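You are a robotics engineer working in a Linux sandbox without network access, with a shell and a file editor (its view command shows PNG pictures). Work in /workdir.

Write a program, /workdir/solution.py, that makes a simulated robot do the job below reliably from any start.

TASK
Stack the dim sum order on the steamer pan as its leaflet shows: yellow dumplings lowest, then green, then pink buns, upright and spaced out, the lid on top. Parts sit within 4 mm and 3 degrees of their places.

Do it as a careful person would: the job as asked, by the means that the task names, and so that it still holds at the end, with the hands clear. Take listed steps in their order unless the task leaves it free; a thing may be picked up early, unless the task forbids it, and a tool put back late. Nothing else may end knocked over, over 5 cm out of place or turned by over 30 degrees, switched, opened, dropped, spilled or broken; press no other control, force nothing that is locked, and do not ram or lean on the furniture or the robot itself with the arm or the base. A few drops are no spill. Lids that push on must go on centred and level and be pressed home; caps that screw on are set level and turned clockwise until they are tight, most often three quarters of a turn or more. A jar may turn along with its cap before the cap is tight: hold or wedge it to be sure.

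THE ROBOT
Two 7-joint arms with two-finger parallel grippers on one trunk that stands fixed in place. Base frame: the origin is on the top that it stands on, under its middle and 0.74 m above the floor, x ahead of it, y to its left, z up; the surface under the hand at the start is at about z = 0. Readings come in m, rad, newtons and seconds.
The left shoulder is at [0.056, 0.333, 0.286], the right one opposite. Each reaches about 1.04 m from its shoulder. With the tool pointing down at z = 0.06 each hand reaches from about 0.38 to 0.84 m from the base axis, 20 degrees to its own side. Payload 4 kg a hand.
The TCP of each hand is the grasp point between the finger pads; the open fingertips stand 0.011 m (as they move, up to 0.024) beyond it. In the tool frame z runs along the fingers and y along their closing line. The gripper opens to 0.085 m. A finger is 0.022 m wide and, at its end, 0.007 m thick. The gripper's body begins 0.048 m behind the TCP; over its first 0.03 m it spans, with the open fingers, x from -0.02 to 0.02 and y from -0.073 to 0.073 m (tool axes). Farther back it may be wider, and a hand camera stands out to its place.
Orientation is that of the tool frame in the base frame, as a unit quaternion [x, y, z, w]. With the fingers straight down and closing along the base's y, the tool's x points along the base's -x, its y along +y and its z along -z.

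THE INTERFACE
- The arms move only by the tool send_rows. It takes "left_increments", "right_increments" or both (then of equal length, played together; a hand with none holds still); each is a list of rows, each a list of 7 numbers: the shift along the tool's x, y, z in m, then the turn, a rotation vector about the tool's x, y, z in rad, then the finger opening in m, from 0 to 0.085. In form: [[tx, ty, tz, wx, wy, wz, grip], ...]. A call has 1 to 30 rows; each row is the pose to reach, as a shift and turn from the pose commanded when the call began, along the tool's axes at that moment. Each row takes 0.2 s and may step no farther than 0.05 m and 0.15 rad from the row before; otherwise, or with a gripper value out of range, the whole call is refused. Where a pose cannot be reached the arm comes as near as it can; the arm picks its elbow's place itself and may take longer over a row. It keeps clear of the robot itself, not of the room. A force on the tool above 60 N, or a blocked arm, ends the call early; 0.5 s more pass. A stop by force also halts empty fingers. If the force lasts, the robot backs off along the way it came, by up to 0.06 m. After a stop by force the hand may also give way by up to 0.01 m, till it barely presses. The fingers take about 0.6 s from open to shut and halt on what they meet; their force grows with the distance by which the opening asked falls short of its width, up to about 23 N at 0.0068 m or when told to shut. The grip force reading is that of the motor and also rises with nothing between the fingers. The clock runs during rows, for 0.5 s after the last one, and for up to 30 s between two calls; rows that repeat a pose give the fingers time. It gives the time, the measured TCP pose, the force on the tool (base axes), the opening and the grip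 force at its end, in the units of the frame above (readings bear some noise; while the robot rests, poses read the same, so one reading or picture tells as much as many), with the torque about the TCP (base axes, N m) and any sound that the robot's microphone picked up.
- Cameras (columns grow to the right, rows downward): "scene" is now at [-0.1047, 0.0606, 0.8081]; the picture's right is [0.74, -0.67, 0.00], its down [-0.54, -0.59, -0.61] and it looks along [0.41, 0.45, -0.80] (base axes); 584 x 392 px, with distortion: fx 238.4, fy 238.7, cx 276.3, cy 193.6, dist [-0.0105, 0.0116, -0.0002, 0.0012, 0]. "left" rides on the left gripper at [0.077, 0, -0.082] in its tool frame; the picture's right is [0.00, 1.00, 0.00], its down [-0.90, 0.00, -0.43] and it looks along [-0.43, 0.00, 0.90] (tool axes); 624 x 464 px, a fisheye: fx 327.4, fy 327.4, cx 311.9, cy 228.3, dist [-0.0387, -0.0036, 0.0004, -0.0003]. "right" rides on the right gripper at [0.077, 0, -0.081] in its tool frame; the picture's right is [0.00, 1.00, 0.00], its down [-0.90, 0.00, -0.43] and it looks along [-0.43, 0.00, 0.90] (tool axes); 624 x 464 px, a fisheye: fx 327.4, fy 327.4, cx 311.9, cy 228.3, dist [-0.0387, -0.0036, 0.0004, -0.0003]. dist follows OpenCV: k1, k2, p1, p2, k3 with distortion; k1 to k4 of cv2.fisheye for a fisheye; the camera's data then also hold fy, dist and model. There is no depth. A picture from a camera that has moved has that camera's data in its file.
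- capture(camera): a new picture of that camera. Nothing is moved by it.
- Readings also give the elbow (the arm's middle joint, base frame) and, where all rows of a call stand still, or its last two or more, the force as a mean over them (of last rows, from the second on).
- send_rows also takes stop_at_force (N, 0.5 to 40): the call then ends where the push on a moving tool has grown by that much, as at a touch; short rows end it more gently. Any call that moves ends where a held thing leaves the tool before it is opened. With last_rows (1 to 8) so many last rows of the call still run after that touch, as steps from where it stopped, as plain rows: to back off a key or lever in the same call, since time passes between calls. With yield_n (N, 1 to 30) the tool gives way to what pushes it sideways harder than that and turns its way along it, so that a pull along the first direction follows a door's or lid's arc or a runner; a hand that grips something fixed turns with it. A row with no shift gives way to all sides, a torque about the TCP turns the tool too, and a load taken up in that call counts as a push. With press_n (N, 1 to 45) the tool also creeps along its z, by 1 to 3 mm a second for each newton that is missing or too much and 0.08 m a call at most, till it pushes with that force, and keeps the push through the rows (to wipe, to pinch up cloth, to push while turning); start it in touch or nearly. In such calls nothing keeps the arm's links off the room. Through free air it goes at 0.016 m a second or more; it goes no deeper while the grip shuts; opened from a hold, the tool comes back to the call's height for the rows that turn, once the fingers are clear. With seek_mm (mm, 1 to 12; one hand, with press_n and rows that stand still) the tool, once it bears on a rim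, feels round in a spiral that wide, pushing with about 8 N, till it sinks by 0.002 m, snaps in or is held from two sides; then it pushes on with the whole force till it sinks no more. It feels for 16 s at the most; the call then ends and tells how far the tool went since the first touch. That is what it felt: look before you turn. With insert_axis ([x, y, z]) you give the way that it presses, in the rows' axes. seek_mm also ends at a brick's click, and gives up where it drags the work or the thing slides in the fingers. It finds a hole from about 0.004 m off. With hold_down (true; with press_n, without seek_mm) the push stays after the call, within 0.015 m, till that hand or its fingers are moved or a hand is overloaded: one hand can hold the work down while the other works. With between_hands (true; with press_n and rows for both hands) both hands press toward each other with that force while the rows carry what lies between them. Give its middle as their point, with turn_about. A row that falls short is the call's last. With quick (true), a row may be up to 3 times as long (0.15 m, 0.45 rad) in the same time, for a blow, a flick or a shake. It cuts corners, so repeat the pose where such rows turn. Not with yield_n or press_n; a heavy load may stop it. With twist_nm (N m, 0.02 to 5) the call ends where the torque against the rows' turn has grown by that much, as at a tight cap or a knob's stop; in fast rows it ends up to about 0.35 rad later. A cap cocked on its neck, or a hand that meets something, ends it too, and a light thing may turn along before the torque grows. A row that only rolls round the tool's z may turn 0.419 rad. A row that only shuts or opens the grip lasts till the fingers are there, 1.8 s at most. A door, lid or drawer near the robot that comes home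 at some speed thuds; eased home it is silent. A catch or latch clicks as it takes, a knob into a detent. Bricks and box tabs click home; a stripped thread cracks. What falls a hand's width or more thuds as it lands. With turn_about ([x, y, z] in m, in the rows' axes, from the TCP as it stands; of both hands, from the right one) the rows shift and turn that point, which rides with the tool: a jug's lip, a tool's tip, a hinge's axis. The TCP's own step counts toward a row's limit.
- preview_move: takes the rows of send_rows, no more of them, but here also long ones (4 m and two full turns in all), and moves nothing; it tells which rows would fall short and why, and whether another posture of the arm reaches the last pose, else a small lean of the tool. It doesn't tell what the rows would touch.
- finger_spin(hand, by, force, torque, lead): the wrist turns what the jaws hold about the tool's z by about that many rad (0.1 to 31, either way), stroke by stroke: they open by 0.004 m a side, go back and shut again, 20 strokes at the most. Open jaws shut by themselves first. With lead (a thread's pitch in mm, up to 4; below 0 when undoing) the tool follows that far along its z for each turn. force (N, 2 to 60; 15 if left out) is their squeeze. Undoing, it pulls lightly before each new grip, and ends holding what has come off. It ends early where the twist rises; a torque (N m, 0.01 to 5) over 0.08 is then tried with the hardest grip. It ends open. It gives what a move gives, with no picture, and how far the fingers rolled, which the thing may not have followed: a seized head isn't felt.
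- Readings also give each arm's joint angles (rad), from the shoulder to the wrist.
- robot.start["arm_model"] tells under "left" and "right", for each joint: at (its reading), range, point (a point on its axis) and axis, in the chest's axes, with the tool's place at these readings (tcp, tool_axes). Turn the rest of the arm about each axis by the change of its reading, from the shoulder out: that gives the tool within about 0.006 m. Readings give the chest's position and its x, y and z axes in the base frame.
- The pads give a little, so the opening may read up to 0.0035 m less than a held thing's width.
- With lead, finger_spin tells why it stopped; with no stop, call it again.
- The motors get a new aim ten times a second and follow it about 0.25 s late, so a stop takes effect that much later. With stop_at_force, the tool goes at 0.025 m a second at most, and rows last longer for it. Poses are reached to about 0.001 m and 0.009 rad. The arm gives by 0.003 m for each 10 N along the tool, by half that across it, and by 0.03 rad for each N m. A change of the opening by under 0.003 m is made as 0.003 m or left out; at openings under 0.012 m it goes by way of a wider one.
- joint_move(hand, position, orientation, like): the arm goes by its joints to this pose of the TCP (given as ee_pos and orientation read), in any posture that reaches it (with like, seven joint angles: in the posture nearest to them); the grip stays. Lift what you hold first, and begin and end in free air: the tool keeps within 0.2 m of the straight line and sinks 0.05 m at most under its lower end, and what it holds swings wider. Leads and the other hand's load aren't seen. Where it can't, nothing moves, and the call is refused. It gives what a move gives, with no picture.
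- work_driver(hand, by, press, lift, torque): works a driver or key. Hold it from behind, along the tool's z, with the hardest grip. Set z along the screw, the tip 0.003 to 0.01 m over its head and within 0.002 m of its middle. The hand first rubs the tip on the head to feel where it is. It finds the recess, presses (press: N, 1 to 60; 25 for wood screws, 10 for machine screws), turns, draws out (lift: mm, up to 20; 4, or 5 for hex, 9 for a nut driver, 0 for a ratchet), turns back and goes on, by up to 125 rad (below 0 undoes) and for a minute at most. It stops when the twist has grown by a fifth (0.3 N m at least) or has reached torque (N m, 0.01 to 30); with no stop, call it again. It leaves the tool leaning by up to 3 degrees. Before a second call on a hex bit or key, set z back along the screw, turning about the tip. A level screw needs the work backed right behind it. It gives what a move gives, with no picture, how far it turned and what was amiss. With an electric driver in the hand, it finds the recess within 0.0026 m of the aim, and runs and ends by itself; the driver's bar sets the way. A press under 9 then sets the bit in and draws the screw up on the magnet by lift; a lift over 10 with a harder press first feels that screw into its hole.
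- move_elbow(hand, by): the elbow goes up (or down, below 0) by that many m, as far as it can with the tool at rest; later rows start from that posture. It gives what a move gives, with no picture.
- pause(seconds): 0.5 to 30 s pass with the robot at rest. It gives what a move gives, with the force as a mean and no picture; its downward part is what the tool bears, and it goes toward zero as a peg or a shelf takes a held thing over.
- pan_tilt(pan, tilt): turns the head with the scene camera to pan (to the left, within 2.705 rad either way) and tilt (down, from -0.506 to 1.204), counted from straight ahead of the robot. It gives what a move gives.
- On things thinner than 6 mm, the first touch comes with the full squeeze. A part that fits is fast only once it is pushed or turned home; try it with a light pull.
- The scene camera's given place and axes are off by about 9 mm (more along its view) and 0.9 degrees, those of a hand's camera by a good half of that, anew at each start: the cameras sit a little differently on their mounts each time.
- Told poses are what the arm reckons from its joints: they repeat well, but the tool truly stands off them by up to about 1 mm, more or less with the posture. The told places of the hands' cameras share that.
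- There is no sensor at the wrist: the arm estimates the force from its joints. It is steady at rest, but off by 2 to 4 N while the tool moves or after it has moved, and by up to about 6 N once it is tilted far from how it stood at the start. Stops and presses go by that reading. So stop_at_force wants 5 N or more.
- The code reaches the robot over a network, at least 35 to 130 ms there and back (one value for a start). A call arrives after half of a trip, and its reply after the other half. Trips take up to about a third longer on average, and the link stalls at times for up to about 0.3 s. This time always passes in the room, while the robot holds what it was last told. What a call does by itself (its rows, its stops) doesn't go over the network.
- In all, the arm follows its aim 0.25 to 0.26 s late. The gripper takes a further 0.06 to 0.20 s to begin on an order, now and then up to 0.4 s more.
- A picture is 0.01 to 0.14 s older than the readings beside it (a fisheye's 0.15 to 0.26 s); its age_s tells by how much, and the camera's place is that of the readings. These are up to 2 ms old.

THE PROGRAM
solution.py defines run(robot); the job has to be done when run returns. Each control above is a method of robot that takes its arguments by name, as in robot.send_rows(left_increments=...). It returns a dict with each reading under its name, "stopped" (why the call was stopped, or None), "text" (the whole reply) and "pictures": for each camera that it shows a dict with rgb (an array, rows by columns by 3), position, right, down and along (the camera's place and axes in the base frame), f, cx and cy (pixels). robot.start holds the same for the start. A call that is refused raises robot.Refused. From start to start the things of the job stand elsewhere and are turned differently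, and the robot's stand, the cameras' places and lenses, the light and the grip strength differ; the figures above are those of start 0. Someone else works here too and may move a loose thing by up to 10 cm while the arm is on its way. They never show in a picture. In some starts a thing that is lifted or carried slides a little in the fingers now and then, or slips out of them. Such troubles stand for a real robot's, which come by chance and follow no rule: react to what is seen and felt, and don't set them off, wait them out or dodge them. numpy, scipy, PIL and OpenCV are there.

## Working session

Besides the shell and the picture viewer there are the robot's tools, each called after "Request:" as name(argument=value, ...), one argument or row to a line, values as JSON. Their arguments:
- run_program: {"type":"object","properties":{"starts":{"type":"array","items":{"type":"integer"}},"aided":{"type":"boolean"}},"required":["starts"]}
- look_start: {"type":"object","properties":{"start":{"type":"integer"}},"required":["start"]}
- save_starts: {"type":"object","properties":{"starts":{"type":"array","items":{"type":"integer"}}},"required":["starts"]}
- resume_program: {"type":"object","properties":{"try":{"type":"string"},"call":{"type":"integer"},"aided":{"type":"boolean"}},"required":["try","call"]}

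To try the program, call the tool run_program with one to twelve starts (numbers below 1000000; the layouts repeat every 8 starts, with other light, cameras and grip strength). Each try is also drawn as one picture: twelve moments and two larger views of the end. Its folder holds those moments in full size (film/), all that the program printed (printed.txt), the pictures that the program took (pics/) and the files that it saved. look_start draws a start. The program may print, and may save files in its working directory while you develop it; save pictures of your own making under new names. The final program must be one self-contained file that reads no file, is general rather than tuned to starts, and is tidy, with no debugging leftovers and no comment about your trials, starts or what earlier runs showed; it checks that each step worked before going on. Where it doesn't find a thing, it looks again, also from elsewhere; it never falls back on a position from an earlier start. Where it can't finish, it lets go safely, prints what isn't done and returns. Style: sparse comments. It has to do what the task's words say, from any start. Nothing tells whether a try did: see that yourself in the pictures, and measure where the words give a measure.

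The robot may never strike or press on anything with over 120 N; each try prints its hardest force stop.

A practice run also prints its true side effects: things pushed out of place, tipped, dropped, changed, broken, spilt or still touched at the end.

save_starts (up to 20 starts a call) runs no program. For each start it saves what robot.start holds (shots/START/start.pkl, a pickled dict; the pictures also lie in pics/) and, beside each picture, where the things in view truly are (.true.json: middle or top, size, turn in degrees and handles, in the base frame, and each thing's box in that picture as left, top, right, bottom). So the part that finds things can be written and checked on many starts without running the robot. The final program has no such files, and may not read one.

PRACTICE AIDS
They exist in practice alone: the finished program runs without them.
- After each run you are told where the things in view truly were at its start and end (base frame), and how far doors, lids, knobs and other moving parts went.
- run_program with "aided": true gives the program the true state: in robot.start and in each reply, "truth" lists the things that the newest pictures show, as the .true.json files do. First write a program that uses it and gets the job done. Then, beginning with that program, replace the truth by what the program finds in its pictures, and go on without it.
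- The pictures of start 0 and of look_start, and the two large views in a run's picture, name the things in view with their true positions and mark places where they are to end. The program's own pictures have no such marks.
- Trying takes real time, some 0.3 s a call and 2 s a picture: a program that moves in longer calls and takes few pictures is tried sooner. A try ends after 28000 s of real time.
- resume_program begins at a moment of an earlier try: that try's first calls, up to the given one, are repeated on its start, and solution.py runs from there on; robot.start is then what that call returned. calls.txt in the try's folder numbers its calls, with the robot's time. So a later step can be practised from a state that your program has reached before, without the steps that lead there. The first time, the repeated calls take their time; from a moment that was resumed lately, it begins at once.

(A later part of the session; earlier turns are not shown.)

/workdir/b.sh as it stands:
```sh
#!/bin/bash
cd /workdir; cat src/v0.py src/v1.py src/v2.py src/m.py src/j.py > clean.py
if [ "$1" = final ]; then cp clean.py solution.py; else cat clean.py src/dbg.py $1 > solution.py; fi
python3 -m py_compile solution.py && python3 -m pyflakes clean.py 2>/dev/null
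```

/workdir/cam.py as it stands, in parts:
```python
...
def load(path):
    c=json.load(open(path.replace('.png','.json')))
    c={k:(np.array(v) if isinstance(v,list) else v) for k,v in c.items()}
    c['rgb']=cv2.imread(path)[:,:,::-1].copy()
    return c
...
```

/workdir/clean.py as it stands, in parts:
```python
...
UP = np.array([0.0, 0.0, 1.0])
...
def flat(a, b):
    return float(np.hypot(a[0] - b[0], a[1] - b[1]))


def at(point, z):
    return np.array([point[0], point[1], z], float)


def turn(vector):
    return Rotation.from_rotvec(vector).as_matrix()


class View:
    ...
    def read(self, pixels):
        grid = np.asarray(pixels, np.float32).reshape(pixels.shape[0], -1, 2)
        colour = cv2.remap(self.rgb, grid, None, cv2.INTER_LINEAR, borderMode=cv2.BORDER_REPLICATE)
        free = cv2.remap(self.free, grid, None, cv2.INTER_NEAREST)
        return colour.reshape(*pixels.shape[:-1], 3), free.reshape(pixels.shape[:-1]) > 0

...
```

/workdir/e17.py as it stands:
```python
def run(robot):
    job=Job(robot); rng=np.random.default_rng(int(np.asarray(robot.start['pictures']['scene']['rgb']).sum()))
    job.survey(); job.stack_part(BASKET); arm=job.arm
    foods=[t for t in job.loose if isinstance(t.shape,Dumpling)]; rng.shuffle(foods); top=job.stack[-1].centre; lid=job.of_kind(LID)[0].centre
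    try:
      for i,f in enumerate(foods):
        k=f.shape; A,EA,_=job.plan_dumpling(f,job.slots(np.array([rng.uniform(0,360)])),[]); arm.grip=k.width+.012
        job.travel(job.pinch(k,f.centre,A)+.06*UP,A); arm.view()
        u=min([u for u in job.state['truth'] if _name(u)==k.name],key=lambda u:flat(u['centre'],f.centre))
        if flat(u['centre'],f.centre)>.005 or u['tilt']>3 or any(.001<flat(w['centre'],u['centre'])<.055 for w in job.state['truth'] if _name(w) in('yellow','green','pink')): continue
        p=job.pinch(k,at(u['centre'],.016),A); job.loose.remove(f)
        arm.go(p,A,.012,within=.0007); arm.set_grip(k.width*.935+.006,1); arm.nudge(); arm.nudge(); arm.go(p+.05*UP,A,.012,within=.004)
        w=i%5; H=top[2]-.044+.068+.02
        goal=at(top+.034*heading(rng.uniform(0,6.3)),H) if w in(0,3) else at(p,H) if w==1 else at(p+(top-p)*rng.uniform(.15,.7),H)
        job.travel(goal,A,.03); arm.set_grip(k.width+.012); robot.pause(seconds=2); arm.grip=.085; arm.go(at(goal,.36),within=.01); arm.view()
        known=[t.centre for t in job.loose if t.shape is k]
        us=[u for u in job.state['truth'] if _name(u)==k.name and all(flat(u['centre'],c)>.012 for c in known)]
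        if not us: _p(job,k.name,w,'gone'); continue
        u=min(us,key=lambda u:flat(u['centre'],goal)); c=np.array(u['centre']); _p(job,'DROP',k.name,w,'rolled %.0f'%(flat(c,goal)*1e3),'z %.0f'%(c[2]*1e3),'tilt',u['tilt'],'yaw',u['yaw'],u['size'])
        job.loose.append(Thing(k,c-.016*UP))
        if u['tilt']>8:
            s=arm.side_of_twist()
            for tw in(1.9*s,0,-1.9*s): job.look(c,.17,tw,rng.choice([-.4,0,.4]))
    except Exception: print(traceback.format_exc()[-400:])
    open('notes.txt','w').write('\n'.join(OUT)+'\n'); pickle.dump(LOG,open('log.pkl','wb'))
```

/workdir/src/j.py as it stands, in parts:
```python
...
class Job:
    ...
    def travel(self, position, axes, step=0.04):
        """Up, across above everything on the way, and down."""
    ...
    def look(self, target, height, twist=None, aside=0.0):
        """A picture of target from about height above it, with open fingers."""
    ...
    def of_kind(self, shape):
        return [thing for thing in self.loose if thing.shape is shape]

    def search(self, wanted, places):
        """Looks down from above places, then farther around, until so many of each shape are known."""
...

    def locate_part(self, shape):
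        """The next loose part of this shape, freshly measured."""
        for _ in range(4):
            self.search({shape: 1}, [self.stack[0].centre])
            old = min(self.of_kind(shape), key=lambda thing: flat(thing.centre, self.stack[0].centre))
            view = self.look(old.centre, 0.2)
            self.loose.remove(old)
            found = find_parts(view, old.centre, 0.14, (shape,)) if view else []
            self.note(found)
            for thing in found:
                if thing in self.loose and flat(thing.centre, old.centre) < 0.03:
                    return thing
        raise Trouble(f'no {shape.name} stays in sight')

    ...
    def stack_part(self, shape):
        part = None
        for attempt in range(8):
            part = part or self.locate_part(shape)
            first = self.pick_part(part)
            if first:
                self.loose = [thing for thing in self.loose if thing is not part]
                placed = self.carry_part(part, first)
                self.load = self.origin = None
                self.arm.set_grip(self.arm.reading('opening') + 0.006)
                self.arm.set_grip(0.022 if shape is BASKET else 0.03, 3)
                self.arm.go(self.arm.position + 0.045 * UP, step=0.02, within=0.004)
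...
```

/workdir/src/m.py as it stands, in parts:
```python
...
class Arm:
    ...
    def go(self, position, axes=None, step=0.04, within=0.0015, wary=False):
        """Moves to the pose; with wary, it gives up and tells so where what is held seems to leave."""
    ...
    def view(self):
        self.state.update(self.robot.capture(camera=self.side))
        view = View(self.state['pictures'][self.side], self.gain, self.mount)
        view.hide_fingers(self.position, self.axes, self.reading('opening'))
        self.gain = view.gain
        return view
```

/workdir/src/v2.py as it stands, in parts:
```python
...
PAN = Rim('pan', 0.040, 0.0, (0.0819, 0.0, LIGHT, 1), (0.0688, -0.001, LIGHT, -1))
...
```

Request:
run_program(
  starts=[8,10,33,47,52],
  aided=true,
)

```text
start 8: the program crashed; ended at 39 s after 18 calls; force stops 0; side effects: none; picture: runs/025_start8/film.png
truly, at the start (base frame, m): dim sum basket middle [0.548, 0.223, 0.04], turned 82.0 degrees; pork dumpling middle [0.657, 0.729, 0.03], turned 82.0 degrees; pork dumpling middle [0.606, 0.811, 0.03], turned 132.0 degrees; pork dumpling middle [0.544, 0.82, 0.03], turned -178.0 degrees; pork dumpling middle [0.411, 0.764, 0.03], turned -128.0 degrees; dim sum basket middle [0.375, 0.238, 0.04], turned 82.0 degrees; chive dumpling middle [0.667, 0.803, 0.032], turned 82.0 degrees; chive dumpling middle [0.534, 0.747, 0.032], turned 132.0 degrees; chive dumpling middle [0.421, 0.837, 0.032], turned -178.0 degrees; dim sum basket middle [0.399, 0.411, 0.04], turned 82.0 degrees; peach bun middle [0.595, 0.738, 0.034], turned 82.0 degrees; peach bun middle [0.472, 0.755, 0.034], turned 132.0 degrees; peach bun middle [0.483, 0.828, 0.034], turned -178.0 degrees; dim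 sum lid middle [0.424, 0.614, 0.042], turned 82.0 degrees; staff t-shirt middle [0.261, 0.004, 0.044], its own corners (two of the hem, then the upper outer ends) [[0.356, -0.001, 0.004], [0.248, -0.014, 0.002], [0.359, 0.121, 0.012], [0.322, -0.065, 0.001]], the middle of its top edge [0.156, 0.051, 0.005], 12% lying open; dim sum leaflet middle [0.221, 0.59, 0.133], turned 82.0 degrees
truly, at the end (base frame, m): dim sum basket middle [0.548, 0.223, 0.04], turned 82.0 degrees; pork dumpling middle [0.657, 0.729, 0.03], turned 82.0 degrees; pork dumpling middle [0.606, 0.811, 0.03], turned 132.0 degrees; pork dumpling middle [0.544, 0.82, 0.03], turned -178.0 degrees; pork dumpling middle [0.411, 0.764, 0.03], turned -128.0 degrees; dim sum basket middle [0.375, 0.238, 0.04], turned 82.0 degrees; chive dumpling middle [0.667, 0.803, 0.032], turned 82.0 degrees; chive dumpling middle [0.534, 0.747, 0.032], turned 132.0 degrees; chive dumpling middle [0.421, 0.837, 0.032], turned -178.0 degrees; dim sum basket middle [0.399, 0.411, 0.04], turned 82.0 degrees; peach bun middle [0.595, 0.738, 0.034], turned 82.0 degrees; peach bun middle [0.472, 0.755, 0.034], turned 132.0 degrees; peach bun middle [0.483, 0.828, 0.034], turned -178.0 degrees; dim sum lid middle [0.424, 0.614, 0.042], turned 82.0 degrees; dim sum tray middle [0.539, 0.783, 0.018], turned 82.0 degrees; steamer pan middle [0.56, 0.5, 0.032], turned 82.0 degrees
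Traceback (most recent call last):
  File "solution.py", line 1302, in run
    job.survey(); job.stack_part(BASKET); arm=job.arm
    ~~~~~~~~~~^^
  File "solution.py", line 1243, in new
    r=old(self,*a,**k); fn(self,r,*a,**k); return r
  File "solution.py", line 841, in survey
    pan = self.locate_part(PAN)
  File "solution.py", line 897, in locate_part
    self.search({shape: 1}, [self.stack[0].centre])
                             ~~~~~~~~~~^^^
IndexError: list index out of range

start 10: the program crashed; ended at 36 s after 17 calls; force stops 0; side effects: none; picture: runs/025_start10/film.png
truly, at the start (base frame, m): dim sum basket middle [0.581, 0.152, 0.04], turned 78.0 degrees; pork dumpling middle [0.725, 0.649, 0.03], turned 78.0 degrees; pork dumpling middle [0.68, 0.734, 0.03], turned 128.0 degrees; pork dumpling middle [0.619, 0.747, 0.03], turned 178.0 degrees; pork dumpling middle [0.482, 0.701, 0.03], turned -132.0 degrees; dim sum basket middle [0.409, 0.179, 0.04], turned 78.0 degrees; chive dumpling middle [0.74, 0.721, 0.032], turned 78.0 degrees; chive dumpling middle [0.604, 0.675, 0.032], turned 128.0 degrees; chive dumpling middle [0.498, 0.773, 0.032], turned 178.0 degrees; dim sum basket middle [0.445, 0.35, 0.04], turned 78.0 degrees; peach bun middle [0.664, 0.662, 0.034], turned 78.0 degrees; peach bun middle [0.543, 0.688, 0.034], turned 128.0 degrees; peach bun middle [0.558, 0.76, 0.034], turned 178.0 degrees; dim sum lid middle [0.485, 0.551, 0.042], turned 78.0 degrees; folded staff t-shirt middle [0.388, -0.334, 0.029], turned 79.0 degrees; folded staff t-shirt middle [0.395, -0.329, 0.01], turned 77.0 degrees
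truly, at the end (base frame, m): dim sum basket middle [0.581, 0.152, 0.04], turned 78.0 degrees; pork dumpling middle [0.725, 0.649, 0.03], turned 78.0 degrees; pork dumpling middle [0.68, 0.734, 0.03], turned 128.0 degrees; pork dumpling middle [0.619, 0.747, 0.03], turned 178.0 degrees; dim sum basket middle [0.409, 0.179, 0.04], turned 78.0 degrees; chive dumpling middle [0.74, 0.721, 0.032], turned 78.0 degrees; chive dumpling middle [0.604, 0.675, 0.032], turned 128.0 degrees; chive dumpling middle [0.498, 0.773, 0.032], turned 178.0 degrees; dim sum basket middle [0.445, 0.35, 0.04], turned 78.0 degrees; peach bun middle [0.664, 0.662, 0.034], turned 78.0 degrees; peach bun middle [0.543, 0.688, 0.034], turned 128.0 degrees; peach bun middle [0.558, 0.76, 0.034], turned 178.0 degrees; dim sum lid middle [0.485, 0.551, 0.042], turned 78.0 degrees; steamer pan middle [0.612, 0.427, 0.032], turned 78.0 degrees; dim sum board middle [0.553, 0.439, 0.006], turned 78.0 degrees; dim sum tray middle [0.611, 0.711, 0.018], turned 78.0 degrees
Traceback (most recent call last):
  File "solution.py", line 1302, in run
    job.survey(); job.stack_part(BASKET); arm=job.arm
    ~~~~~~~~~~^^
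  File "solution.py", line 1243, in new
    r=old(self,*a,**k); fn(self,r,*a,**k); return r
  File "solution.py", line 841, in survey
    pan = self.locate_part(PAN)
  File "solution.py", line 897, in locate_part
    self.search({shape: 1}, [self.stack[0].centre])
                             ~~~~~~~~~~^^^
IndexError: list index out of range

start 33: the program crashed; ended at 46 s after 21 calls; force stops 0; side effects: none; picture: runs/025_start33/film.png
truly, at the start (base frame, m): dim sum basket middle [0.23, -0.228, 0.04], turned 33.0 degrees; pork dumpling middle [0.681, 0.025, 0.03], turned 33.0 degrees; pork dumpling middle [0.708, 0.118, 0.03], turned 83.0 degrees; pork dumpling middle [0.674, 0.169, 0.03], turned 133.0 degrees; pork dumpling middle [0.544, 0.232, 0.03], turned -177.0 degrees; dim sum basket middle [0.125, -0.088, 0.04], turned 33.0 degrees; chive dumpling middle [0.742, 0.066, 0.032], turned 33.0 degrees; chive dumpling middle [0.612, 0.129, 0.032], turned 83.0 degrees; chive dumpling middle [0.606, 0.273, 0.032], turned 133.0 degrees; dim sum basket middle [0.271, 0.008, 0.04], turned 33.0 degrees; peach bun middle [0.646, 0.077, 0.034], turned 33.0 degrees; peach bun middle [0.578, 0.18, 0.034], turned 83.0 degrees; peach bun middle [0.64, 0.221, 0.034], turned 133.0 degrees; dim sum lid middle [0.441, 0.123, 0.042], turned 33.0 degrees; dim sum leaflet middle [0.338, 0.31, 0.133], turned 37.0 degrees; dim sum tray middle [0.643, 0.149, 0.018], turned 33.0 degrees
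truly, at the end (base frame, m): dim sum basket middle [0.23, -0.228, 0.04], turned 33.0 degrees; pork dumpling middle [0.681, 0.025, 0.03], turned 33.0 degrees; pork dumpling middle [0.708, 0.118, 0.03], turned 83.0 degrees; pork dumpling middle [0.674, 0.169, 0.03], turned 133.0 degrees; pork dumpling middle [0.544, 0.232, 0.03], turned -177.0 degrees; dim sum basket middle [0.125, -0.088, 0.04], turned 33.0 degrees; chive dumpling middle [0.742, 0.066, 0.032], turned 33.0 degrees; chive dumpling middle [0.612, 0.129, 0.032], turned 83.0 degrees; chive dumpling middle [0.606, 0.273, 0.032], turned 133.0 degrees; dim sum basket middle [0.271, 0.008, 0.04], turned 33.0 degrees; peach bun middle [0.646, 0.077, 0.034], turned 33.0 degrees; peach bun middle [0.578, 0.18, 0.034], turned 83.0 degrees; peach bun middle [0.64, 0.221, 0.034], turned 133.0 degrees; dim sum lid middle [0.441, 0.123, 0.042], turned 33.0 degrees; dim sum tray middle [0.643, 0.149, 0.018], turned 33.0 degrees; steamer pan middle [0.444, -0.054, 0.032], turned 33.0 degrees
Traceback (most recent call last):
  File "solution.py", line 1302, in run
    job.survey(); job.stack_part(BASKET); arm=job.arm
    ~~~~~~~~~~^^
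  File "solution.py", line 1243, in new
    r=old(self,*a,**k); fn(self,r,*a,**k); return r
  File "solution.py", line 841, in survey
    pan = self.locate_part(PAN)
  File "solution.py", line 897, in locate_part
    self.search({shape: 1}, [self.stack[0].centre])
                             ~~~~~~~~~~^^^
IndexError: list index out of range

start 47: the program crashed; ended at 50 s after 24 calls; force stops 0; side effects: none; picture: runs/025_start47/film.png
truly, at the start (base frame, m): dim sum basket middle [0.269, -0.226, 0.04], turned 35.0 degrees; pork dumpling middle [0.713, 0.04, 0.03], turned 35.0 degrees; pork dumpling middle [0.738, 0.133, 0.03], turned 85.0 degrees; pork dumpling middle [0.703, 0.184, 0.03], turned 135.0 degrees; pork dumpling middle [0.571, 0.243, 0.03], turned -175.0 degrees; dim sum basket middle [0.161, -0.089, 0.04], turned 35.0 degrees; chive dumpling middle [0.774, 0.082, 0.032], turned 35.0 degrees; chive dumpling middle [0.642, 0.141, 0.032], turned 85.0 degrees; chive dumpling middle [0.632, 0.285, 0.032], turned 135.0 degrees; dim sum basket middle [0.304, 0.011, 0.04], turned 35.0 degrees; peach bun middle [0.677, 0.09, 0.034], turned 35.0 degrees; peach bun middle [0.606, 0.192, 0.034], turned 85.0 degrees; peach bun middle [0.667, 0.234, 0.034], turned 135.0 degrees; dim sum lid middle [0.471, 0.131, 0.042], turned 35.0 degrees; dim sum leaflet middle [0.338, 0.308, 0.133], turned 37.0 degrees; dim sum tray middle [0.672, 0.162, 0.018], turned 35.0 degrees
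truly, at the end (base frame, m): dim sum basket middle [0.269, -0.226, 0.04], turned 35.0 degrees; pork dumpling middle [0.713, 0.04, 0.03], turned 35.0 degrees; pork dumpling middle [0.738, 0.133, 0.03], turned 85.0 degrees; pork dumpling middle [0.703, 0.184, 0.03], turned 135.0 degrees; pork dumpling middle [0.571, 0.243, 0.03], turned -175.0 degrees; dim sum basket middle [0.161, -0.089, 0.04], turned 35.0 degrees; chive dumpling middle [0.774, 0.082, 0.032], turned 35.0 degrees; chive dumpling middle [0.642, 0.141, 0.032], turned 85.0 degrees; chive dumpling middle [0.632, 0.285, 0.032], turned 135.0 degrees; dim sum basket middle [0.304, 0.011, 0.04], turned 35.0 degrees; peach bun middle [0.677, 0.09, 0.034], turned 35.0 degrees; peach bun middle [0.606, 0.192, 0.034], turned 85.0 degrees; peach bun middle [0.667, 0.234, 0.034], turned 135.0 degrees; dim sum lid middle [0.471, 0.131, 0.042], turned 35.0 degrees; dim sum tray middle [0.672, 0.162, 0.018], turned 35.0 degrees; dim sum leaflet middle [0.338, 0.308, 0.133], turned 37.0 degrees
Traceback (most recent call last):
  File "solution.py", line 1302, in run
    job.survey(); job.stack_part(BASKET); arm=job.arm
    ~~~~~~~~~~^^
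  File "solution.py", line 1243, in new
    r=old(self,*a,**k); fn(self,r,*a,**k); return r
  File "solution.py", line 841, in survey
    pan = self.locate_part(PAN)
  File "solution.py", line 897, in locate_part
    self.search({shape: 1}, [self.stack[0].centre])
                             ~~~~~~~~~~^^^
IndexError: list index out of range

start 52: the program crashed; ended at 29 s after 16 calls; force stops 0; side effects: none; picture: runs/025_start52/film.png
truly, at the start (base frame, m): dim sum basket middle [0.572, 0.184, 0.04], turned 78.0 degrees; pork dumpling middle [0.716, 0.681, 0.03], turned 78.0 degrees; pork dumpling middle [0.671, 0.766, 0.03], turned 128.0 degrees; pork dumpling middle [0.611, 0.779, 0.03], turned 178.0 degrees; pork dumpling middle [0.474, 0.733, 0.03], turned -132.0 degrees; dim sum basket middle [0.4, 0.211, 0.04], turned 78.0 degrees; chive dumpling middle [0.732, 0.753, 0.032], turned 78.0 degrees; chive dumpling middle [0.595, 0.707, 0.032], turned 128.0 degrees; chive dumpling middle [0.489, 0.805, 0.032], turned 178.0 degrees; dim sum basket middle [0.436, 0.382, 0.04], turned 78.0 degrees; peach bun middle [0.656, 0.694, 0.034], turned 78.0 degrees; peach bun middle [0.534, 0.72, 0.034], turned 128.0 degrees; peach bun middle [0.55, 0.792, 0.034], turned 178.0 degrees; dim sum lid middle [0.476, 0.583, 0.042], turned 78.0 degrees; staff t-shirt middle [0.27, -0.015, 0.044], its own corners (two of the hem, then the upper outer ends) [[0.364, -0.026, 0.004], [0.255, -0.031, 0.002], [0.375, 0.095, 0.012], [0.325, -0.088, 0.001]], the middle of its top edge [0.168, 0.04, 0.005], 12% lying open; dim sum leaflet middle [0.259, 0.617, 0.133], turned 72.0 degrees
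truly, at the end (base frame, m): dim sum basket middle [0.572, 0.184, 0.04], turned 78.0 degrees; pork dumpling middle [0.716, 0.681, 0.03], turned 78.0 degrees; pork dumpling middle [0.671, 0.766, 0.03], turned 128.0 degrees; pork dumpling middle [0.611, 0.779, 0.03], turned 178.0 degrees; pork dumpling middle [0.474, 0.733, 0.03], turned -132.0 degrees; dim sum basket middle [0.4, 0.211, 0.04], turned 78.0 degrees; chive dumpling middle [0.732, 0.753, 0.032], turned 78.0 degrees; chive dumpling middle [0.595, 0.707, 0.032], turned 128.0 degrees; chive dumpling middle [0.489, 0.805, 0.032], turned 178.0 degrees; dim sum basket middle [0.436, 0.382, 0.04], turned 78.0 degrees; peach bun middle [0.656, 0.694, 0.034], turned 78.0 degrees; peach bun middle [0.534, 0.72, 0.034], turned 128.0 degrees; peach bun middle [0.55, 0.792, 0.034], turned 178.0 degrees; dim sum lid middle [0.476, 0.583, 0.042], turned 78.0 degrees; steamer pan middle [0.603, 0.458, 0.032], turned 78.0 degrees; dim sum board middle [0.544, 0.471, 0.006], turned 78.0 degrees
Traceback (most recent call last):
  File "solution.py", line 1302, in run
    job.survey(); job.stack_part(BASKET); arm=job.arm
    ~~~~~~~~~~^^
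  File "solution.py", line 1243, in new
    r=old(self,*a,**k); fn(self,r,*a,**k); return r
  File "solution.py", line 841, in survey
    pan = self.locate_part(PAN)
  File "solution.py", line 897, in locate_part
    self.search({shape: 1}, [self.stack[0].centre])
                             ~~~~~~~~~~^^^
IndexError: list index out of range
```

```bash
cd /workdir && grep -h "DROP\|gone" runs/025_*/notes.txt | cut -c8-90 | sort | awk '{k=$2" "$3; a[k]=a[k]" | r"$5" z"$7" t"$9} END{for(k in a) print k,a[k]}' | sort; grep -h STACKED runs/025_*/notes.txt; python3 ev.py 025
```

```text
runs/025_start8 FileNotFoundError(2, 'No such file or directory')
runs/025_start10 FileNotFoundError(2, 'No such file or directory')
runs/025_start33 FileNotFoundError(2, 'No such file or directory')
runs/025_start47 FileNotFoundError(2, 'No such file or directory')
runs/025_start52 FileNotFoundError(2, 'No such file or directory')grep: runs/025_*/notes.txt: No such file or directory
grep: runs/025_*/notes.txt: No such file or directory
```

```bash
cd /workdir && python3 - <<'E'
j=open('src/j.py').read()
j=j.replace('''    def locate_part(self, shape):
        """The next loose part of this shape, freshly measured."""''','''    def locate_part(self, shape, near):
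        """The nearest loose part of this shape, freshly measured."""''')
j=j.replace('''            self.search({shape: 1}, [self.stack[0].centre])
            old = min(self.of_kind(shape), key=lambda thing: flat(thing.centre, self.stack[0].centre))''','''            self.search({shape: 1}, [near])
            old = min(self.of_kind(shape), key=lambda thing: flat(thing.centre, near))''')
j=j.replace("self.locate_part(PAN)","self.locate_part(PAN, middle)").replace("self.locate_part(shape)","self.locate_part(shape, self.stack[0].centre)")
open('src/j.py','w').write(j)
E
./b.sh e17.py
```

```text
(no output)
```

Request:
run_program(
  starts=[52],
  aided=true,
)

```text
start 52: the program ran to its end; ended at 120 s after 75 calls; force stops 0; side effects: dimsum pork2 on the floor; picture: runs/026_start52/film.png
truly, at the start (base frame, m): dim sum basket middle [0.572, 0.184, 0.04], turned 78.0 degrees; pork dumpling middle [0.716, 0.681, 0.03], turned 78.0 degrees; pork dumpling middle [0.671, 0.766, 0.03], turned 128.0 degrees; pork dumpling middle [0.611, 0.779, 0.03], turned 178.0 degrees; pork dumpling middle [0.474, 0.733, 0.03], turned -132.0 degrees; dim sum basket middle [0.4, 0.211, 0.04], turned 78.0 degrees; chive dumpling middle [0.732, 0.753, 0.032], turned 78.0 degrees; chive dumpling middle [0.595, 0.707, 0.032], turned 128.0 degrees; chive dumpling middle [0.489, 0.805, 0.032], turned 178.0 degrees; dim sum basket middle [0.436, 0.382, 0.04], turned 78.0 degrees; peach bun middle [0.656, 0.694, 0.034], turned 78.0 degrees; peach bun middle [0.534, 0.72, 0.034], turned 128.0 degrees; peach bun middle [0.55, 0.792, 0.034], turned 178.0 degrees; dim sum lid middle [0.476, 0.583, 0.042], turned 78.0 degrees; staff t-shirt middle [0.27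, -0.015, 0.044], its own corners (two of the hem, then the upper outer ends) [[0.364, -0.026, 0.004], [0.255, -0.031, 0.002], [0.375, 0.095, 0.012], [0.325, -0.088, 0.001]], the middle of its top edge [0.168, 0.04, 0.005], 12% lying open; dim sum leaflet middle [0.259, 0.617, 0.133], turned 72.0 degrees
truly, at the end (base frame, m): dim sum basket middle [0.572, 0.184, 0.04], turned 78.0 degrees; pork dumpling middle [0.717, 0.676, 0.03], turned 73.0 degrees; pork dumpling middle [0.827, 0.728, -0.725], turned -78.0 degrees; pork dumpling middle [0.611, 0.779, 0.03], turned 178.0 degrees; pork dumpling middle [0.474, 0.733, 0.03], turned -132.0 degrees; dim sum basket middle [0.4, 0.211, 0.04], turned 78.0 degrees; chive dumpling middle [0.732, 0.753, 0.032], turned 78.0 degrees; chive dumpling middle [0.633, 0.485, 0.073], turned 130.0 degrees; chive dumpling middle [0.489, 0.805, 0.032], turned 178.0 degrees; dim sum basket middle [0.604, 0.458, 0.073], turned 78.0 degrees; peach bun middle [0.656, 0.694, 0.034], turned 78.0 degrees; peach bun middle [0.534, 0.72, 0.034], turned 128.0 degrees; peach bun middle [0.55, 0.792, 0.034], turned 178.0 degrees; dim sum lid middle [0.476, 0.583, 0.042], turned 78.0 degrees; dim sum tray middle [0.603, 0.743, 0.018], turned 78.0 degrees; steamer pan middle [0.603, 0.458, 0.032], turned 78.0 degrees
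12); robot.pause(seconds=2); arm.grip=.085; arm.go(at(goal,.36),within=.01); arm.view()
                                                                                               ~~~~~~^^^^^^^^^^^^^^^^^^^^^^^^^
  File "solution.py", line 597, in go
    raise Trouble(f'the {self.side} hand cannot reach {np.round(position, 3)}')
<run_path>.Trouble: the left hand cannot reach [0.667 0.764 0.36 ]
```

```bash
cd /workdir && cut -c1-150 runs/026_*/notes.txt; python3 ev.py 026
```

```text
  29.0 elbow left [130.0, 55.0] dt 1.7 shift [-0.1, 0.2, 0.3] [-0.47, 0.78, -0.33, 1.32, 0.26, 1.08, 1.69]
  29.0 mount left [4.2, 3.3, -10.4, -3.0, -2.9, 0.2] 15
  46.8 survey dir 77.9 pan [602.9, 458.2, 52.0] 14 pics 8
  77.7 STACKED basket [0.7, 0.3, 49.0] 0.2 true-est [0.3, -0.5, -0.0] yaw 78.0 tilt 0
  98.2 DROP green 0 rolled 9 z 73 tilt 0 yaw 130.0 [0.039, 0.037, 0.031]
 110.7 SOUND heard: thud
 116.2 SHORT left hand out of reach, approached as far as the arm can: row 7 (row 7: joint 4 at its end (1 is at the shoulder); short by 0.016 m and 0
 117.5 SHORT left hand out of reach, approached as far as the arm can: row 1 (row 1: joint 4 at its end (1 is at the shoulder); short by 0.023 m and 0
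 118.8 SHORT left hand out of reach, approached as far as the arm can: row 1 (row 1: joint 4 at its end (1 is at the shoulder); short by 0.02 m and 0.
 119.7 SHORT left hand out of reach, approached as far as the arm can: row 1 (row 1: joint 4 at its end (1 is at the shoulder); short by 0.018 m and 0
026_start52    b1(+1,+0|+0)
```

```bash
cd /workdir && python3 - <<'E'
e=open('e17.py').read()
e=e.replace("arm.grip=.085; arm.go(at(goal,.36),within=.01); arm.view()","job.look(at(goal,.03),.3)")
e=e.replace("H=top[2]-.044+.068+.02","H=top[2]-.044+rng.uniform(.04,.068)+.027").replace("at(p,H) if w==1","p+rng.uniform(.03,.06)*UP if w==1")
e=e.replace("job.travel(goal,A,.03); arm.set_grip","job.travel(goal,A,.03); arm.go(goal,A@turn([0,rng.uniform(.3,.9)*(1 if A[2,2]<-.97 else .6),0]),within=.03); arm.set_grip")
open('e17.py','w').write(e)
E
./b.sh e17.py
```

```text
(no output)
```

Request:
run_program(
  starts=[8,10,33,47,52],
  aided=true,
)

```text
start 8: the program ran to its end; ended at 195 s after 131 calls; force stops 0; side effects: none; picture: runs/027_start8/film.png
truly, at the start (base frame, m): dim sum basket middle [0.548, 0.223, 0.04], turned 82.0 degrees; pork dumpling middle [0.657, 0.729, 0.03], turned 82.0 degrees; pork dumpling middle [0.606, 0.811, 0.03], turned 132.0 degrees; pork dumpling middle [0.544, 0.82, 0.03], turned -178.0 degrees; pork dumpling middle [0.411, 0.764, 0.03], turned -128.0 degrees; dim sum basket middle [0.375, 0.238, 0.04], turned 82.0 degrees; chive dumpling middle [0.667, 0.803, 0.032], turned 82.0 degrees; chive dumpling middle [0.534, 0.747, 0.032], turned 132.0 degrees; chive dumpling middle [0.421, 0.837, 0.032], turned -178.0 degrees; dim sum basket middle [0.399, 0.411, 0.04], turned 82.0 degrees; peach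 bun middle [0.595, 0.738, 0.034], turned 82.0 degrees; peach bun middle [0.472, 0.755, 0.034], turned 132.0 degrees; peach bun middle [0.483, 0.828, 0.034], turned -178.0 degrees; dim sum lid middle [0.424, 0.614, 0.042], turned 82.0 degrees; staff t-shirt middle [0.261, 0.004, 0.044], its own corners (two of the hem, then the upper outer ends) [[0.356, -0.001, 0.004], [0.248, -0.014, 0.002], [0.359, 0.121, 0.012], [0.322, -0.065, 0.001]], the middle of its top edge [0.156, 0.051, 0.005], 12% lying open; dim sum leaflet middle [0.221, 0.59, 0.133], turned 82.0 degrees
truly, at the end (base frame, m): dim sum basket middle [0.548, 0.223, 0.04], turned 82.0 degrees; pork dumpling middle [0.669, 0.77, 0.031], turned -96.0 degrees; pork dumpling middle [0.539, 0.522, 0.071], turned 140.0 degrees; pork dumpling middle [0.613, 0.506, 0.071], turned 133.0 degrees; pork dumpling middle [0.411, 0.764, 0.03], turned -128.0 degrees; dim sum basket middle [0.375, 0.238, 0.04], turned 82.0 degrees; chive dumpling middle [0.667, 0.806, 0.032], turned 86.0 degrees; chive dumpling middle [0.534, 0.747, 0.032], turned 132.0 degrees; chive dumpling middle [0.421, 0.837, 0.032], turned -178.0 degrees; dim sum basket middle [0.562, 0.5, 0.073], turned 82.0 degrees; peach bun middle [0.595, 0.738, 0.034], turned 82.0 degrees; peach bun middle [0.51, 0.679, 0.03], turned 108.0 degrees; peach bun middle [0.483, 0.828, 0.034], turned -178.0 degrees; dim sum lid middle [0.423, 0.614, 0.042], turned 82.0 degrees; steamer pan middle [0.56, 0.5, 0.032], turned 82.0 degrees; dim sum board middle [0.5, 0.508, 0.006], turned 82.0 degrees
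 "solution.py", line 1306, in run
    k=f.shape; A,EA,_=job.plan_dumpling(f,job.slots(np.array([rng.uniform(0,360)])),[]); arm.grip=k.width+.012
                      ~~~~~~~~~~~~~~~~~^^^^^^^^^^^^^^^^^^^^^^^^^^^^^^^^^^^^^^^^^^^^^^^^
  File "solution.py", line 1084, in plan_dumpling
    raise Trouble(f'a {kind.name} dumpling cannot be reached')
<run_path>.Trouble: a pink dumpling cannot be reached

start 10: the program ran to its end; ended at 269 s after 179 calls; force stops 0; side effects: none; picture: runs/027_start10/film.png
truly, at the start (base frame, m): dim sum basket middle [0.581, 0.152, 0.04], turned 78.0 degrees; pork dumpling middle [0.725, 0.649, 0.03], turned 78.0 degrees; pork dumpling middle [0.68, 0.734, 0.03], turned 128.0 degrees; pork dumpling middle [0.619, 0.747, 0.03], turned 178.0 degrees; pork dumpling middle [0.482, 0.701, 0.03], turned -132.0 degrees; dim sum basket middle [0.409, 0.179, 0.04], turned 78.0 degrees; chive dumpling middle [0.74, 0.721, 0.032], turned 78.0 degrees; chive dumpling middle [0.604, 0.675, 0.032], turned 128.0 degrees; chive dumpling middle [0.498, 0.773, 0.032], turned 178.0 degrees; dim sum basket middle [0.445, 0.35, 0.04], turned 78.0 degrees; peach bun middle [0.664, 0.662, 0.034], turned 78.0 degrees; peach bun middle [0.543, 0.688, 0.034], turned 128.0 degrees; peach bun middle [0.558, 0.76, 0.034], turned 178.0 degrees; dim sum lid middle [0.485, 0.551, 0.042], turned 78.0 degrees; folded staff t-shirt middle [0.388, -0.334, 0.029], turned 79.0 degrees; folded staff t-shirt middle [0.395, -0.329, 0.01], turned 77.0 degrees
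truly, at the end (base frame, m): dim sum basket middle [0.581, 0.152, 0.04], turned 78.0 degrees; pork dumpling middle [0.725, 0.649, 0.03], turned 78.0 degrees; pork dumpling middle [0.608, 0.693, 0.03], turned -27.0 degrees; pork dumpling middle [0.692, 0.513, 0.027], turned 125.0 degrees; pork dumpling middle [0.599, 0.418, 0.072], turned -142.0 degrees; dim sum basket middle [0.409, 0.179, 0.04], turned 78.0 degrees; chive dumpling middle [0.742, 0.724, 0.032], turned 74.0 degrees; chive dumpling middle [0.687, 0.667, 0.031], turned 143.0 degrees; chive dumpling middle [0.718, 0.582, 0.028], turned 136.0 degrees; dim sum basket middle [0.613, 0.426, 0.073], turned 78.0 degrees; peach bun middle [0.724, 0.688, 0.034], turned 166.0 degrees; peach bun middle [0.543, 0.687, 0.034], turned 129.0 degrees; peach bun middle [0.534, 0.723, 0.033], turned 151.0 degrees; dim sum lid middle [0.477, 0.55, 0.042], turned 80.0 degrees; dim sum tray middle [0.611, 0.711, 0.018], turned 78.0 degrees; steamer pan middle [0.612, 0.427, 0.032], turned 78.0 degrees

start 33: the program ran to its end; ended at 124 s after 77 calls; force stops 0; side effects: none; picture: runs/027_start33/film.png
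truly, at the start (base frame, m): dim sum basket middle [0.23, -0.228, 0.04], turned 33.0 degrees; pork dumpling middle [0.681, 0.025, 0.03], turned 33.0 degrees; pork dumpling middle [0.708, 0.118, 0.03], turned 83.0 degrees; pork dumpling middle [0.674, 0.169, 0.03], turned 133.0 degrees; pork dumpling middle [0.544, 0.232, 0.03], turned -177.0 degrees; dim sum basket middle [0.125, -0.088, 0.04], turned 33.0 degrees; chive dumpling middle [0.742, 0.066, 0.032], turned 33.0 degrees; chive dumpling middle [0.612, 0.129, 0.032], turned 83.0 degrees; chive dumpling middle [0.606, 0.273, 0.032], turned 133.0 degrees; dim sum basket middle [0.271, 0.008, 0.04], turned 33.0 degrees; peach bun middle [0.646, 0.077, 0.034], turned 33.0 degrees; peach bun middle [0.578, 0.18, 0.034], turned 83.0 degrees; peach bun middle [0.64, 0.221, 0.034], turned 133.0 degrees; dim sum lid middle [0.441, 0.123, 0.042], turned 33.0 degrees; dim sum leaflet middle [0.338, 0.31, 0.133], turned 37.0 degrees; dim sum tray middle [0.643, 0.149, 0.018], turned 33.0 degrees
truly, at the end (base frame, m): dim sum basket middle [0.23, -0.228, 0.04], turned 33.0 degrees; pork dumpling middle [0.681, 0.025, 0.03], turned 33.0 degrees; pork dumpling middle [0.708, 0.118, 0.03], turned 83.0 degrees; pork dumpling middle [0.674, 0.169, 0.03], turned 133.0 degrees; pork dumpling middle [0.544, 0.232, 0.03], turned -177.0 degrees; dim sum basket middle [0.125, -0.088, 0.04], turned 33.0 degrees; chive dumpling middle [0.491, -0.035, 0.073], turned 37.0 degrees; chive dumpling middle [0.612, 0.129, 0.032], turned 83.0 degrees; chive dumpling middle [0.606, 0.273, 0.032], turned 133.0 degrees; dim sum basket middle [0.446, -0.054, 0.073], turned 33.0 degrees; peach bun middle [0.646, 0.077, 0.034], turned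 33.0 degrees; peach bun middle [0.578, 0.18, 0.034], turned 83.0 degrees; peach bun middle [0.64, 0.221, 0.034], turned 133.0 degrees; dim sum lid middle [0.441, 0.123, 0.042], turned 33.0 degrees; steamer pan middle [0.444, -0.054, 0.032], turned 33.0 degrees; dim sum board middle [0.411, -0.004, 0.006], turned 33.0 degrees
solution.py", line 1306, in run
    k=f.shape; A,EA,_=job.plan_dumpling(f,job.slots(np.array([rng.uniform(0,360)])),[]); arm.grip=k.width+.012
                      ~~~~~~~~~~~~~~~~~^^^^^^^^^^^^^^^^^^^^^^^^^^^^^^^^^^^^^^^^^^^^^^^^
  File "solution.py", line 1084, in plan_dumpling
    raise Trouble(f'a {kind.name} dumpling cannot be reached')
<run_path>.Trouble: a yellow dumpling cannot be reached

start 47: the program ran to its end; ended at 128 s after 75 calls; force stops 0; side effects: none; picture: runs/027_start47/film.png
truly, at the start (base frame, m): dim sum basket middle [0.269, -0.226, 0.04], turned 35.0 degrees; pork dumpling middle [0.713, 0.04, 0.03], turned 35.0 degrees; pork dumpling middle [0.738, 0.133, 0.03], turned 85.0 degrees; pork dumpling middle [0.703, 0.184, 0.03], turned 135.0 degrees; pork dumpling middle [0.571, 0.243, 0.03], turned -175.0 degrees; dim sum basket middle [0.161, -0.089, 0.04], turned 35.0 degrees; chive dumpling middle [0.774, 0.082, 0.032], turned 35.0 degrees; chive dumpling middle [0.642, 0.141, 0.032], turned 85.0 degrees; chive dumpling middle [0.632, 0.285, 0.032], turned 135.0 degrees; dim sum basket middle [0.304, 0.011, 0.04], turned 35.0 degrees; peach bun middle [0.677, 0.09, 0.034], turned 35.0 degrees; peach bun middle [0.606, 0.192, 0.034], turned 85.0 degrees; peach bun middle [0.667, 0.234, 0.034], turned 135.0 degrees; dim sum lid middle [0.471, 0.131, 0.042], turned 35.0 degrees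; dim sum leaflet middle [0.338, 0.308, 0.133], turned 37.0 degrees; dim sum tray middle [0.672, 0.162, 0.018], turned 35.0 degrees
truly, at the end (base frame, m): dim sum basket middle [0.269, -0.226, 0.04], turned 35.0 degrees; pork dumpling middle [0.713, 0.04, 0.03], turned 35.0 degrees; pork dumpling middle [0.738, 0.133, 0.03], turned 85.0 degrees; pork dumpling middle [0.703, 0.184, 0.03], turned 135.0 degrees; pork dumpling middle [0.571, 0.243, 0.03], turned -175.0 degrees; dim sum basket middle [0.161, -0.089, 0.04], turned 35.0 degrees; chive dumpling middle [0.774, 0.082, 0.032], turned 35.0 degrees; chive dumpling middle [0.468, 0.006, 0.078], turned 83.0 degrees; chive dumpling middle [0.632, 0.285, 0.032], turned 135.0 degrees; dim sum basket middle [0.48, -0.045, 0.073], turned 35.0 degrees; peach bun middle [0.677, 0.09, 0.034], turned 35.0 degrees; peach bun middle [0.606, 0.192, 0.034], turned 85.0 degrees; peach bun middle [0.667, 0.234, 0.034], turned 135.0 degrees; dim sum lid middle [0.443, 0.12, 0.042], turned 35.0 degrees; dim sum board middle [0.444, 0.003, 0.006], turned 35.0 degrees; steamer pan middle [0.479, -0.046, 0.032], turned 35.0 degrees
solution.py", line 1306, in run
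    k=f.shape; A,EA,_=job.plan_dumpling(f,job.slots(np.array([rng.uniform(0,360)])),[]); arm.grip=k.width+.012
                      ~~~~~~~~~~~~~~~~~^^^^^^^^^^^^^^^^^^^^^^^^^^^^^^^^^^^^^^^^^^^^^^^^
  File "solution.py", line 1084, in plan_dumpling
    raise Trouble(f'a {kind.name} dumpling cannot be reached')
<run_path>.Trouble: a yellow dumpling cannot be reached

start 52: the program ran to its end; ended at 104 s after 67 calls; force stops 0; side effects: none; picture: runs/027_start52/film.png
truly, at the start (base frame, m): dim sum basket middle [0.572, 0.184, 0.04], turned 78.0 degrees; pork dumpling middle [0.716, 0.681, 0.03], turned 78.0 degrees; pork dumpling middle [0.671, 0.766, 0.03], turned 128.0 degrees; pork dumpling middle [0.611, 0.779, 0.03], turned 178.0 degrees; pork dumpling middle [0.474, 0.733, 0.03], turned -132.0 degrees; dim sum basket middle [0.4, 0.211, 0.04], turned 78.0 degrees; chive dumpling middle [0.732, 0.753, 0.032], turned 78.0 degrees; chive dumpling middle [0.595, 0.707, 0.032], turned 128.0 degrees; chive dumpling middle [0.489, 0.805, 0.032], turned 178.0 degrees; dim sum basket middle [0.436, 0.382, 0.04], turned 78.0 degrees; peach bun middle [0.656, 0.694, 0.034], turned 78.0 degrees; peach bun middle [0.534, 0.72, 0.034], turned 128.0 degrees; peach bun middle [0.55, 0.792, 0.034], turned 178.0 degrees; dim sum lid middle [0.476, 0.583, 0.042], turned 78.0 degrees; staff t-shirt middle [0.27, -0.015, 0.044], its own corners (two of the hem, then the upper outer ends) [[0.364, -0.026, 0.004], [0.255, -0.031, 0.002], [0.375, 0.095, 0.012], [0.325, -0.088, 0.001]], the middle of its top edge [0.168, 0.04, 0.005], 12% lying open; dim sum leaflet middle [0.259, 0.617, 0.133], turned 72.0 degrees
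truly, at the end (base frame, m): dim sum basket middle [0.572, 0.184, 0.04], turned 78.0 degrees; pork dumpling middle [0.716, 0.681, 0.03], turned 78.0 degrees; pork dumpling middle [0.671, 0.766, 0.03], turned 128.0 degrees; pork dumpling middle [0.611, 0.779, 0.03], turned 178.0 degrees; pork dumpling middle [0.474, 0.733, 0.03], turned -132.0 degrees; dim sum basket middle [0.4, 0.211, 0.04], turned 78.0 degrees; chive dumpling middle [0.732, 0.753, 0.032], turned 78.0 degrees; chive dumpling middle [0.627, 0.483, 0.073], turned 127.0 degrees; chive dumpling middle [0.489, 0.805, 0.032], turned 178.0 degrees; dim sum basket middle [0.605, 0.459, 0.073], turned 77.0 degrees; peach bun middle [0.656, 0.694, 0.034], turned 78.0 degrees; peach bun middle [0.534, 0.72, 0.034], turned 128.0 degrees; peach bun middle [0.55, 0.792, 0.034], turned 178.0 degrees; dim sum lid middle [0.476, 0.583, 0.042], turned 78.0 degrees; steamer pan middle [0.603, 0.458, 0.032], turned 78.0 degrees; dim sum board middle [0.544, 0.471, 0.006], turned 78.0 degrees
solution.py", line 1306, in run
    k=f.shape; A,EA,_=job.plan_dumpling(f,job.slots(np.array([rng.uniform(0,360)])),[]); arm.grip=k.width+.012
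                      ~~~~~~~~~~~~~~~~~^^^^^^^^^^^^^^^^^^^^^^^^^^^^^^^^^^^^^^^^^^^^^^^^
  File "solution.py", line 1084, in plan_dumpling
    raise Trouble(f'a {kind.name} dumpling cannot be reached')
<run_path>.Trouble: a yellow dumpling cannot be reached
```

```bash
cd /workdir && grep -h "DROP\|gone" runs/027_*/notes.txt | cut -c8-90 | sort | awk '{k=$2" "$3; a[k]=a[k]" | r"$5" z"$7" t"$9} END{for(k in a) print k,a[k]}' | sort; grep -h STACKED runs/027_*/notes.txt; python3 ev.py 027 | cut -c1-32
```

```text
green 0  | r21 z73 t0 | r21 z73 t0 | r42 z78 t55
green 2  | r88 z31 t137
green 4  | r157 z28 t0
pink 1  | r43 z33 t128
pink 2  | r97 z30 t0
yellow 0  | r21 z71 t0 | r27 z72 t92
yellow 1  | r45 z31 t92
yellow 2  | r62 z30 t0
yellow 3  | r14 z71 t0
yellow 4  | r123 z27 t92
  86.0 STACKED basket [0.6, -0.5, 49.0] -0.2 true-est [0.6, 0.8, -0.0] yaw 78.0 tilt 0
  98.3 STACKED basket [1.0, 0.1, 49.0] -0.1 true-est [-0.7, -0.8, -0.0] yaw 33.0 tilt 0
  93.6 STACKED basket [0.9, 0.9, 49.0] -0.2 true-est [0.2, -0.4, -0.0] yaw 35.0 tilt 0
  79.6 STACKED basket [1.3, 0.6, 49.0] -0.2 true-est [0.7, 0.4, -0.0] yaw 77.0 tilt 0
  92.3 STACKED basket [0.7, 1.3, 49.0] -0.1 true-est [-0.6, 0.0, -0.0] yaw 82.0 tilt 0
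027_start8     b1(+2,+0|+0) y2 2
027_start10    b1(+1,-1|+0) y1 1
027_start33    b1(+2,+0|+0)
027_start47    b1(+1,+1|+0)
027_start52    b1(+2,+1|-1)
```

```bash
cd /workdir && cat > t23.py <<'E'
import pickle,glob,numpy as np,sys
np.set_printoptions(suppress=True,linewidth=170,precision=1)
for r in sys.argv[1:]:
  X=[]
  for d in sorted(glob.glob(f'runs/{r}_*/log.pkl')):
    L=pickle.load(open(d,'rb'))
    for i,(who,pic,tr,(p,R),op,t,mount,gain) in enumerate(L):
        if who.startswith('carry_part') and not L[i+1][0].startswith('carry'):
            u=[np.array(u['centre']) for u in tr if 'basket' in u['name'] and abs(u['centre'][2]+.026-p[2])<.01 and np.hypot(*(u['centre']-p)[:2])<.08]
            if not u: continue
            o=(u[0]-p)@R; s=np.sign(o[1]); T=L[i+1][2]; P=[np.array(u['centre']) for l in L for u in l[2] if 'pan' in u['name']][0]
            b=max([np.array(u['centre']) for u in T if 'basket' in u['name']],key=lambda c:c[2]); e=(b-P)*[1,1,0]
            X.append([s,o[0]*1e3,o[1]*s*1e3,*((e@R)[:2]*[1,s]*1e3),*(e[:2]*1e3),b[2]*1e3])
  X=np.array(X); print(r,len(X),'side, inhand x,|y|, final tool x, y(away), base x,y')
  for m in(X[:,0]>0,X[:,0]<0,X[:,7]<80):
      if m.any(): print('  ',m.sum(),X[m].mean(0)[:7],X[m].std(0)[1:7])
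E
python3 t23.py 012 021 027; python3 - <<'E'
import pickle,glob,numpy as np
np.set_printoptions(suppress=True,linewidth=170,precision=2)
for s in (47,52,54):
    R=pickle.load(open(f'runs/024_start{s}/rec.pkl','rb'))
    print(s,[np.mean([np.diff(r[4][:3,1,:2],axis=0).ravel() for r in R if r[0]==v],0) for v in (0,2,3)])
E
```

```text
012 17 side, inhand x,|y|, final tool x, y(away), base x,y
   13 [ 1.  -0.1 70.4 -0.1 -0.9  0.5  0.6] [0.5 0.3 0.8 0.9 1.  0.8]
   4 [-1.   1.  70.5  0.7  0.1  0.8  0.3] [0.8 0.5 0.9 0.5 0.8 0.4]
   8 [ 0.2  0.3 70.3  0.3 -0.3  0.6  0.1] [0.9 0.4 0.9 0.5 0.7 0.6]
021 35 side, inhand x,|y|, final tool x, y(away), base x,y
   28 [ 1.  -0.2 70.6 -0.2 -1.5  0.5  1.5] [0.5 0.5 1.  1.2 0.9 1.2]
   7 [-1.  -0.3 70.5  0.1 -0.2  0.6 -0.3] [0.5 0.3 0.8 1.  0.9 0.7]
   10 [ 0.6 -0.1 70.4 -0.5 -1.   0.8  0.4] [0.6 0.5 0.6 0.5 0.6 0.8]
027 5 side, inhand x,|y|, final tool x, y(away), base x,y
   2 [ 1.   0.2 70.3 -1.1 -0.3  1.   0.5] [0.5 0.  0.3 0.3 0.  0.5]
   3 [-1.   0.3 70.4  0.8 -0.9  1.   0.7] [0.8 0.2 0.5 0.9 0.8 0.5]
   5 [-0.2  0.3 70.4  0.  -0.6  1.   0.6] [0.7 0.2 1.  0.7 0.6 0.5]
47 [array([ 0.5, -0.3,  0. ,  0. ]), array([ 0.1 , -0.05, -0.1 , -0.05]), array([ 0.  , -0.05,  0.05, -0.05])]
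52 [array([ 0.15,  0.05, -0.2 ,  0.1 ]), array([-0.05, -0.1 , -0.1 ,  0.15]), array([-0.25, -0.05,  0.35, -0.15])]
54 [array([ 0.2 ,  0.25,  0.  , -0.05]), array([ 0.15, -0.2 ,  0.25,  0.15]), array([0.15, 0.05, 0.45, 0.05])]
```

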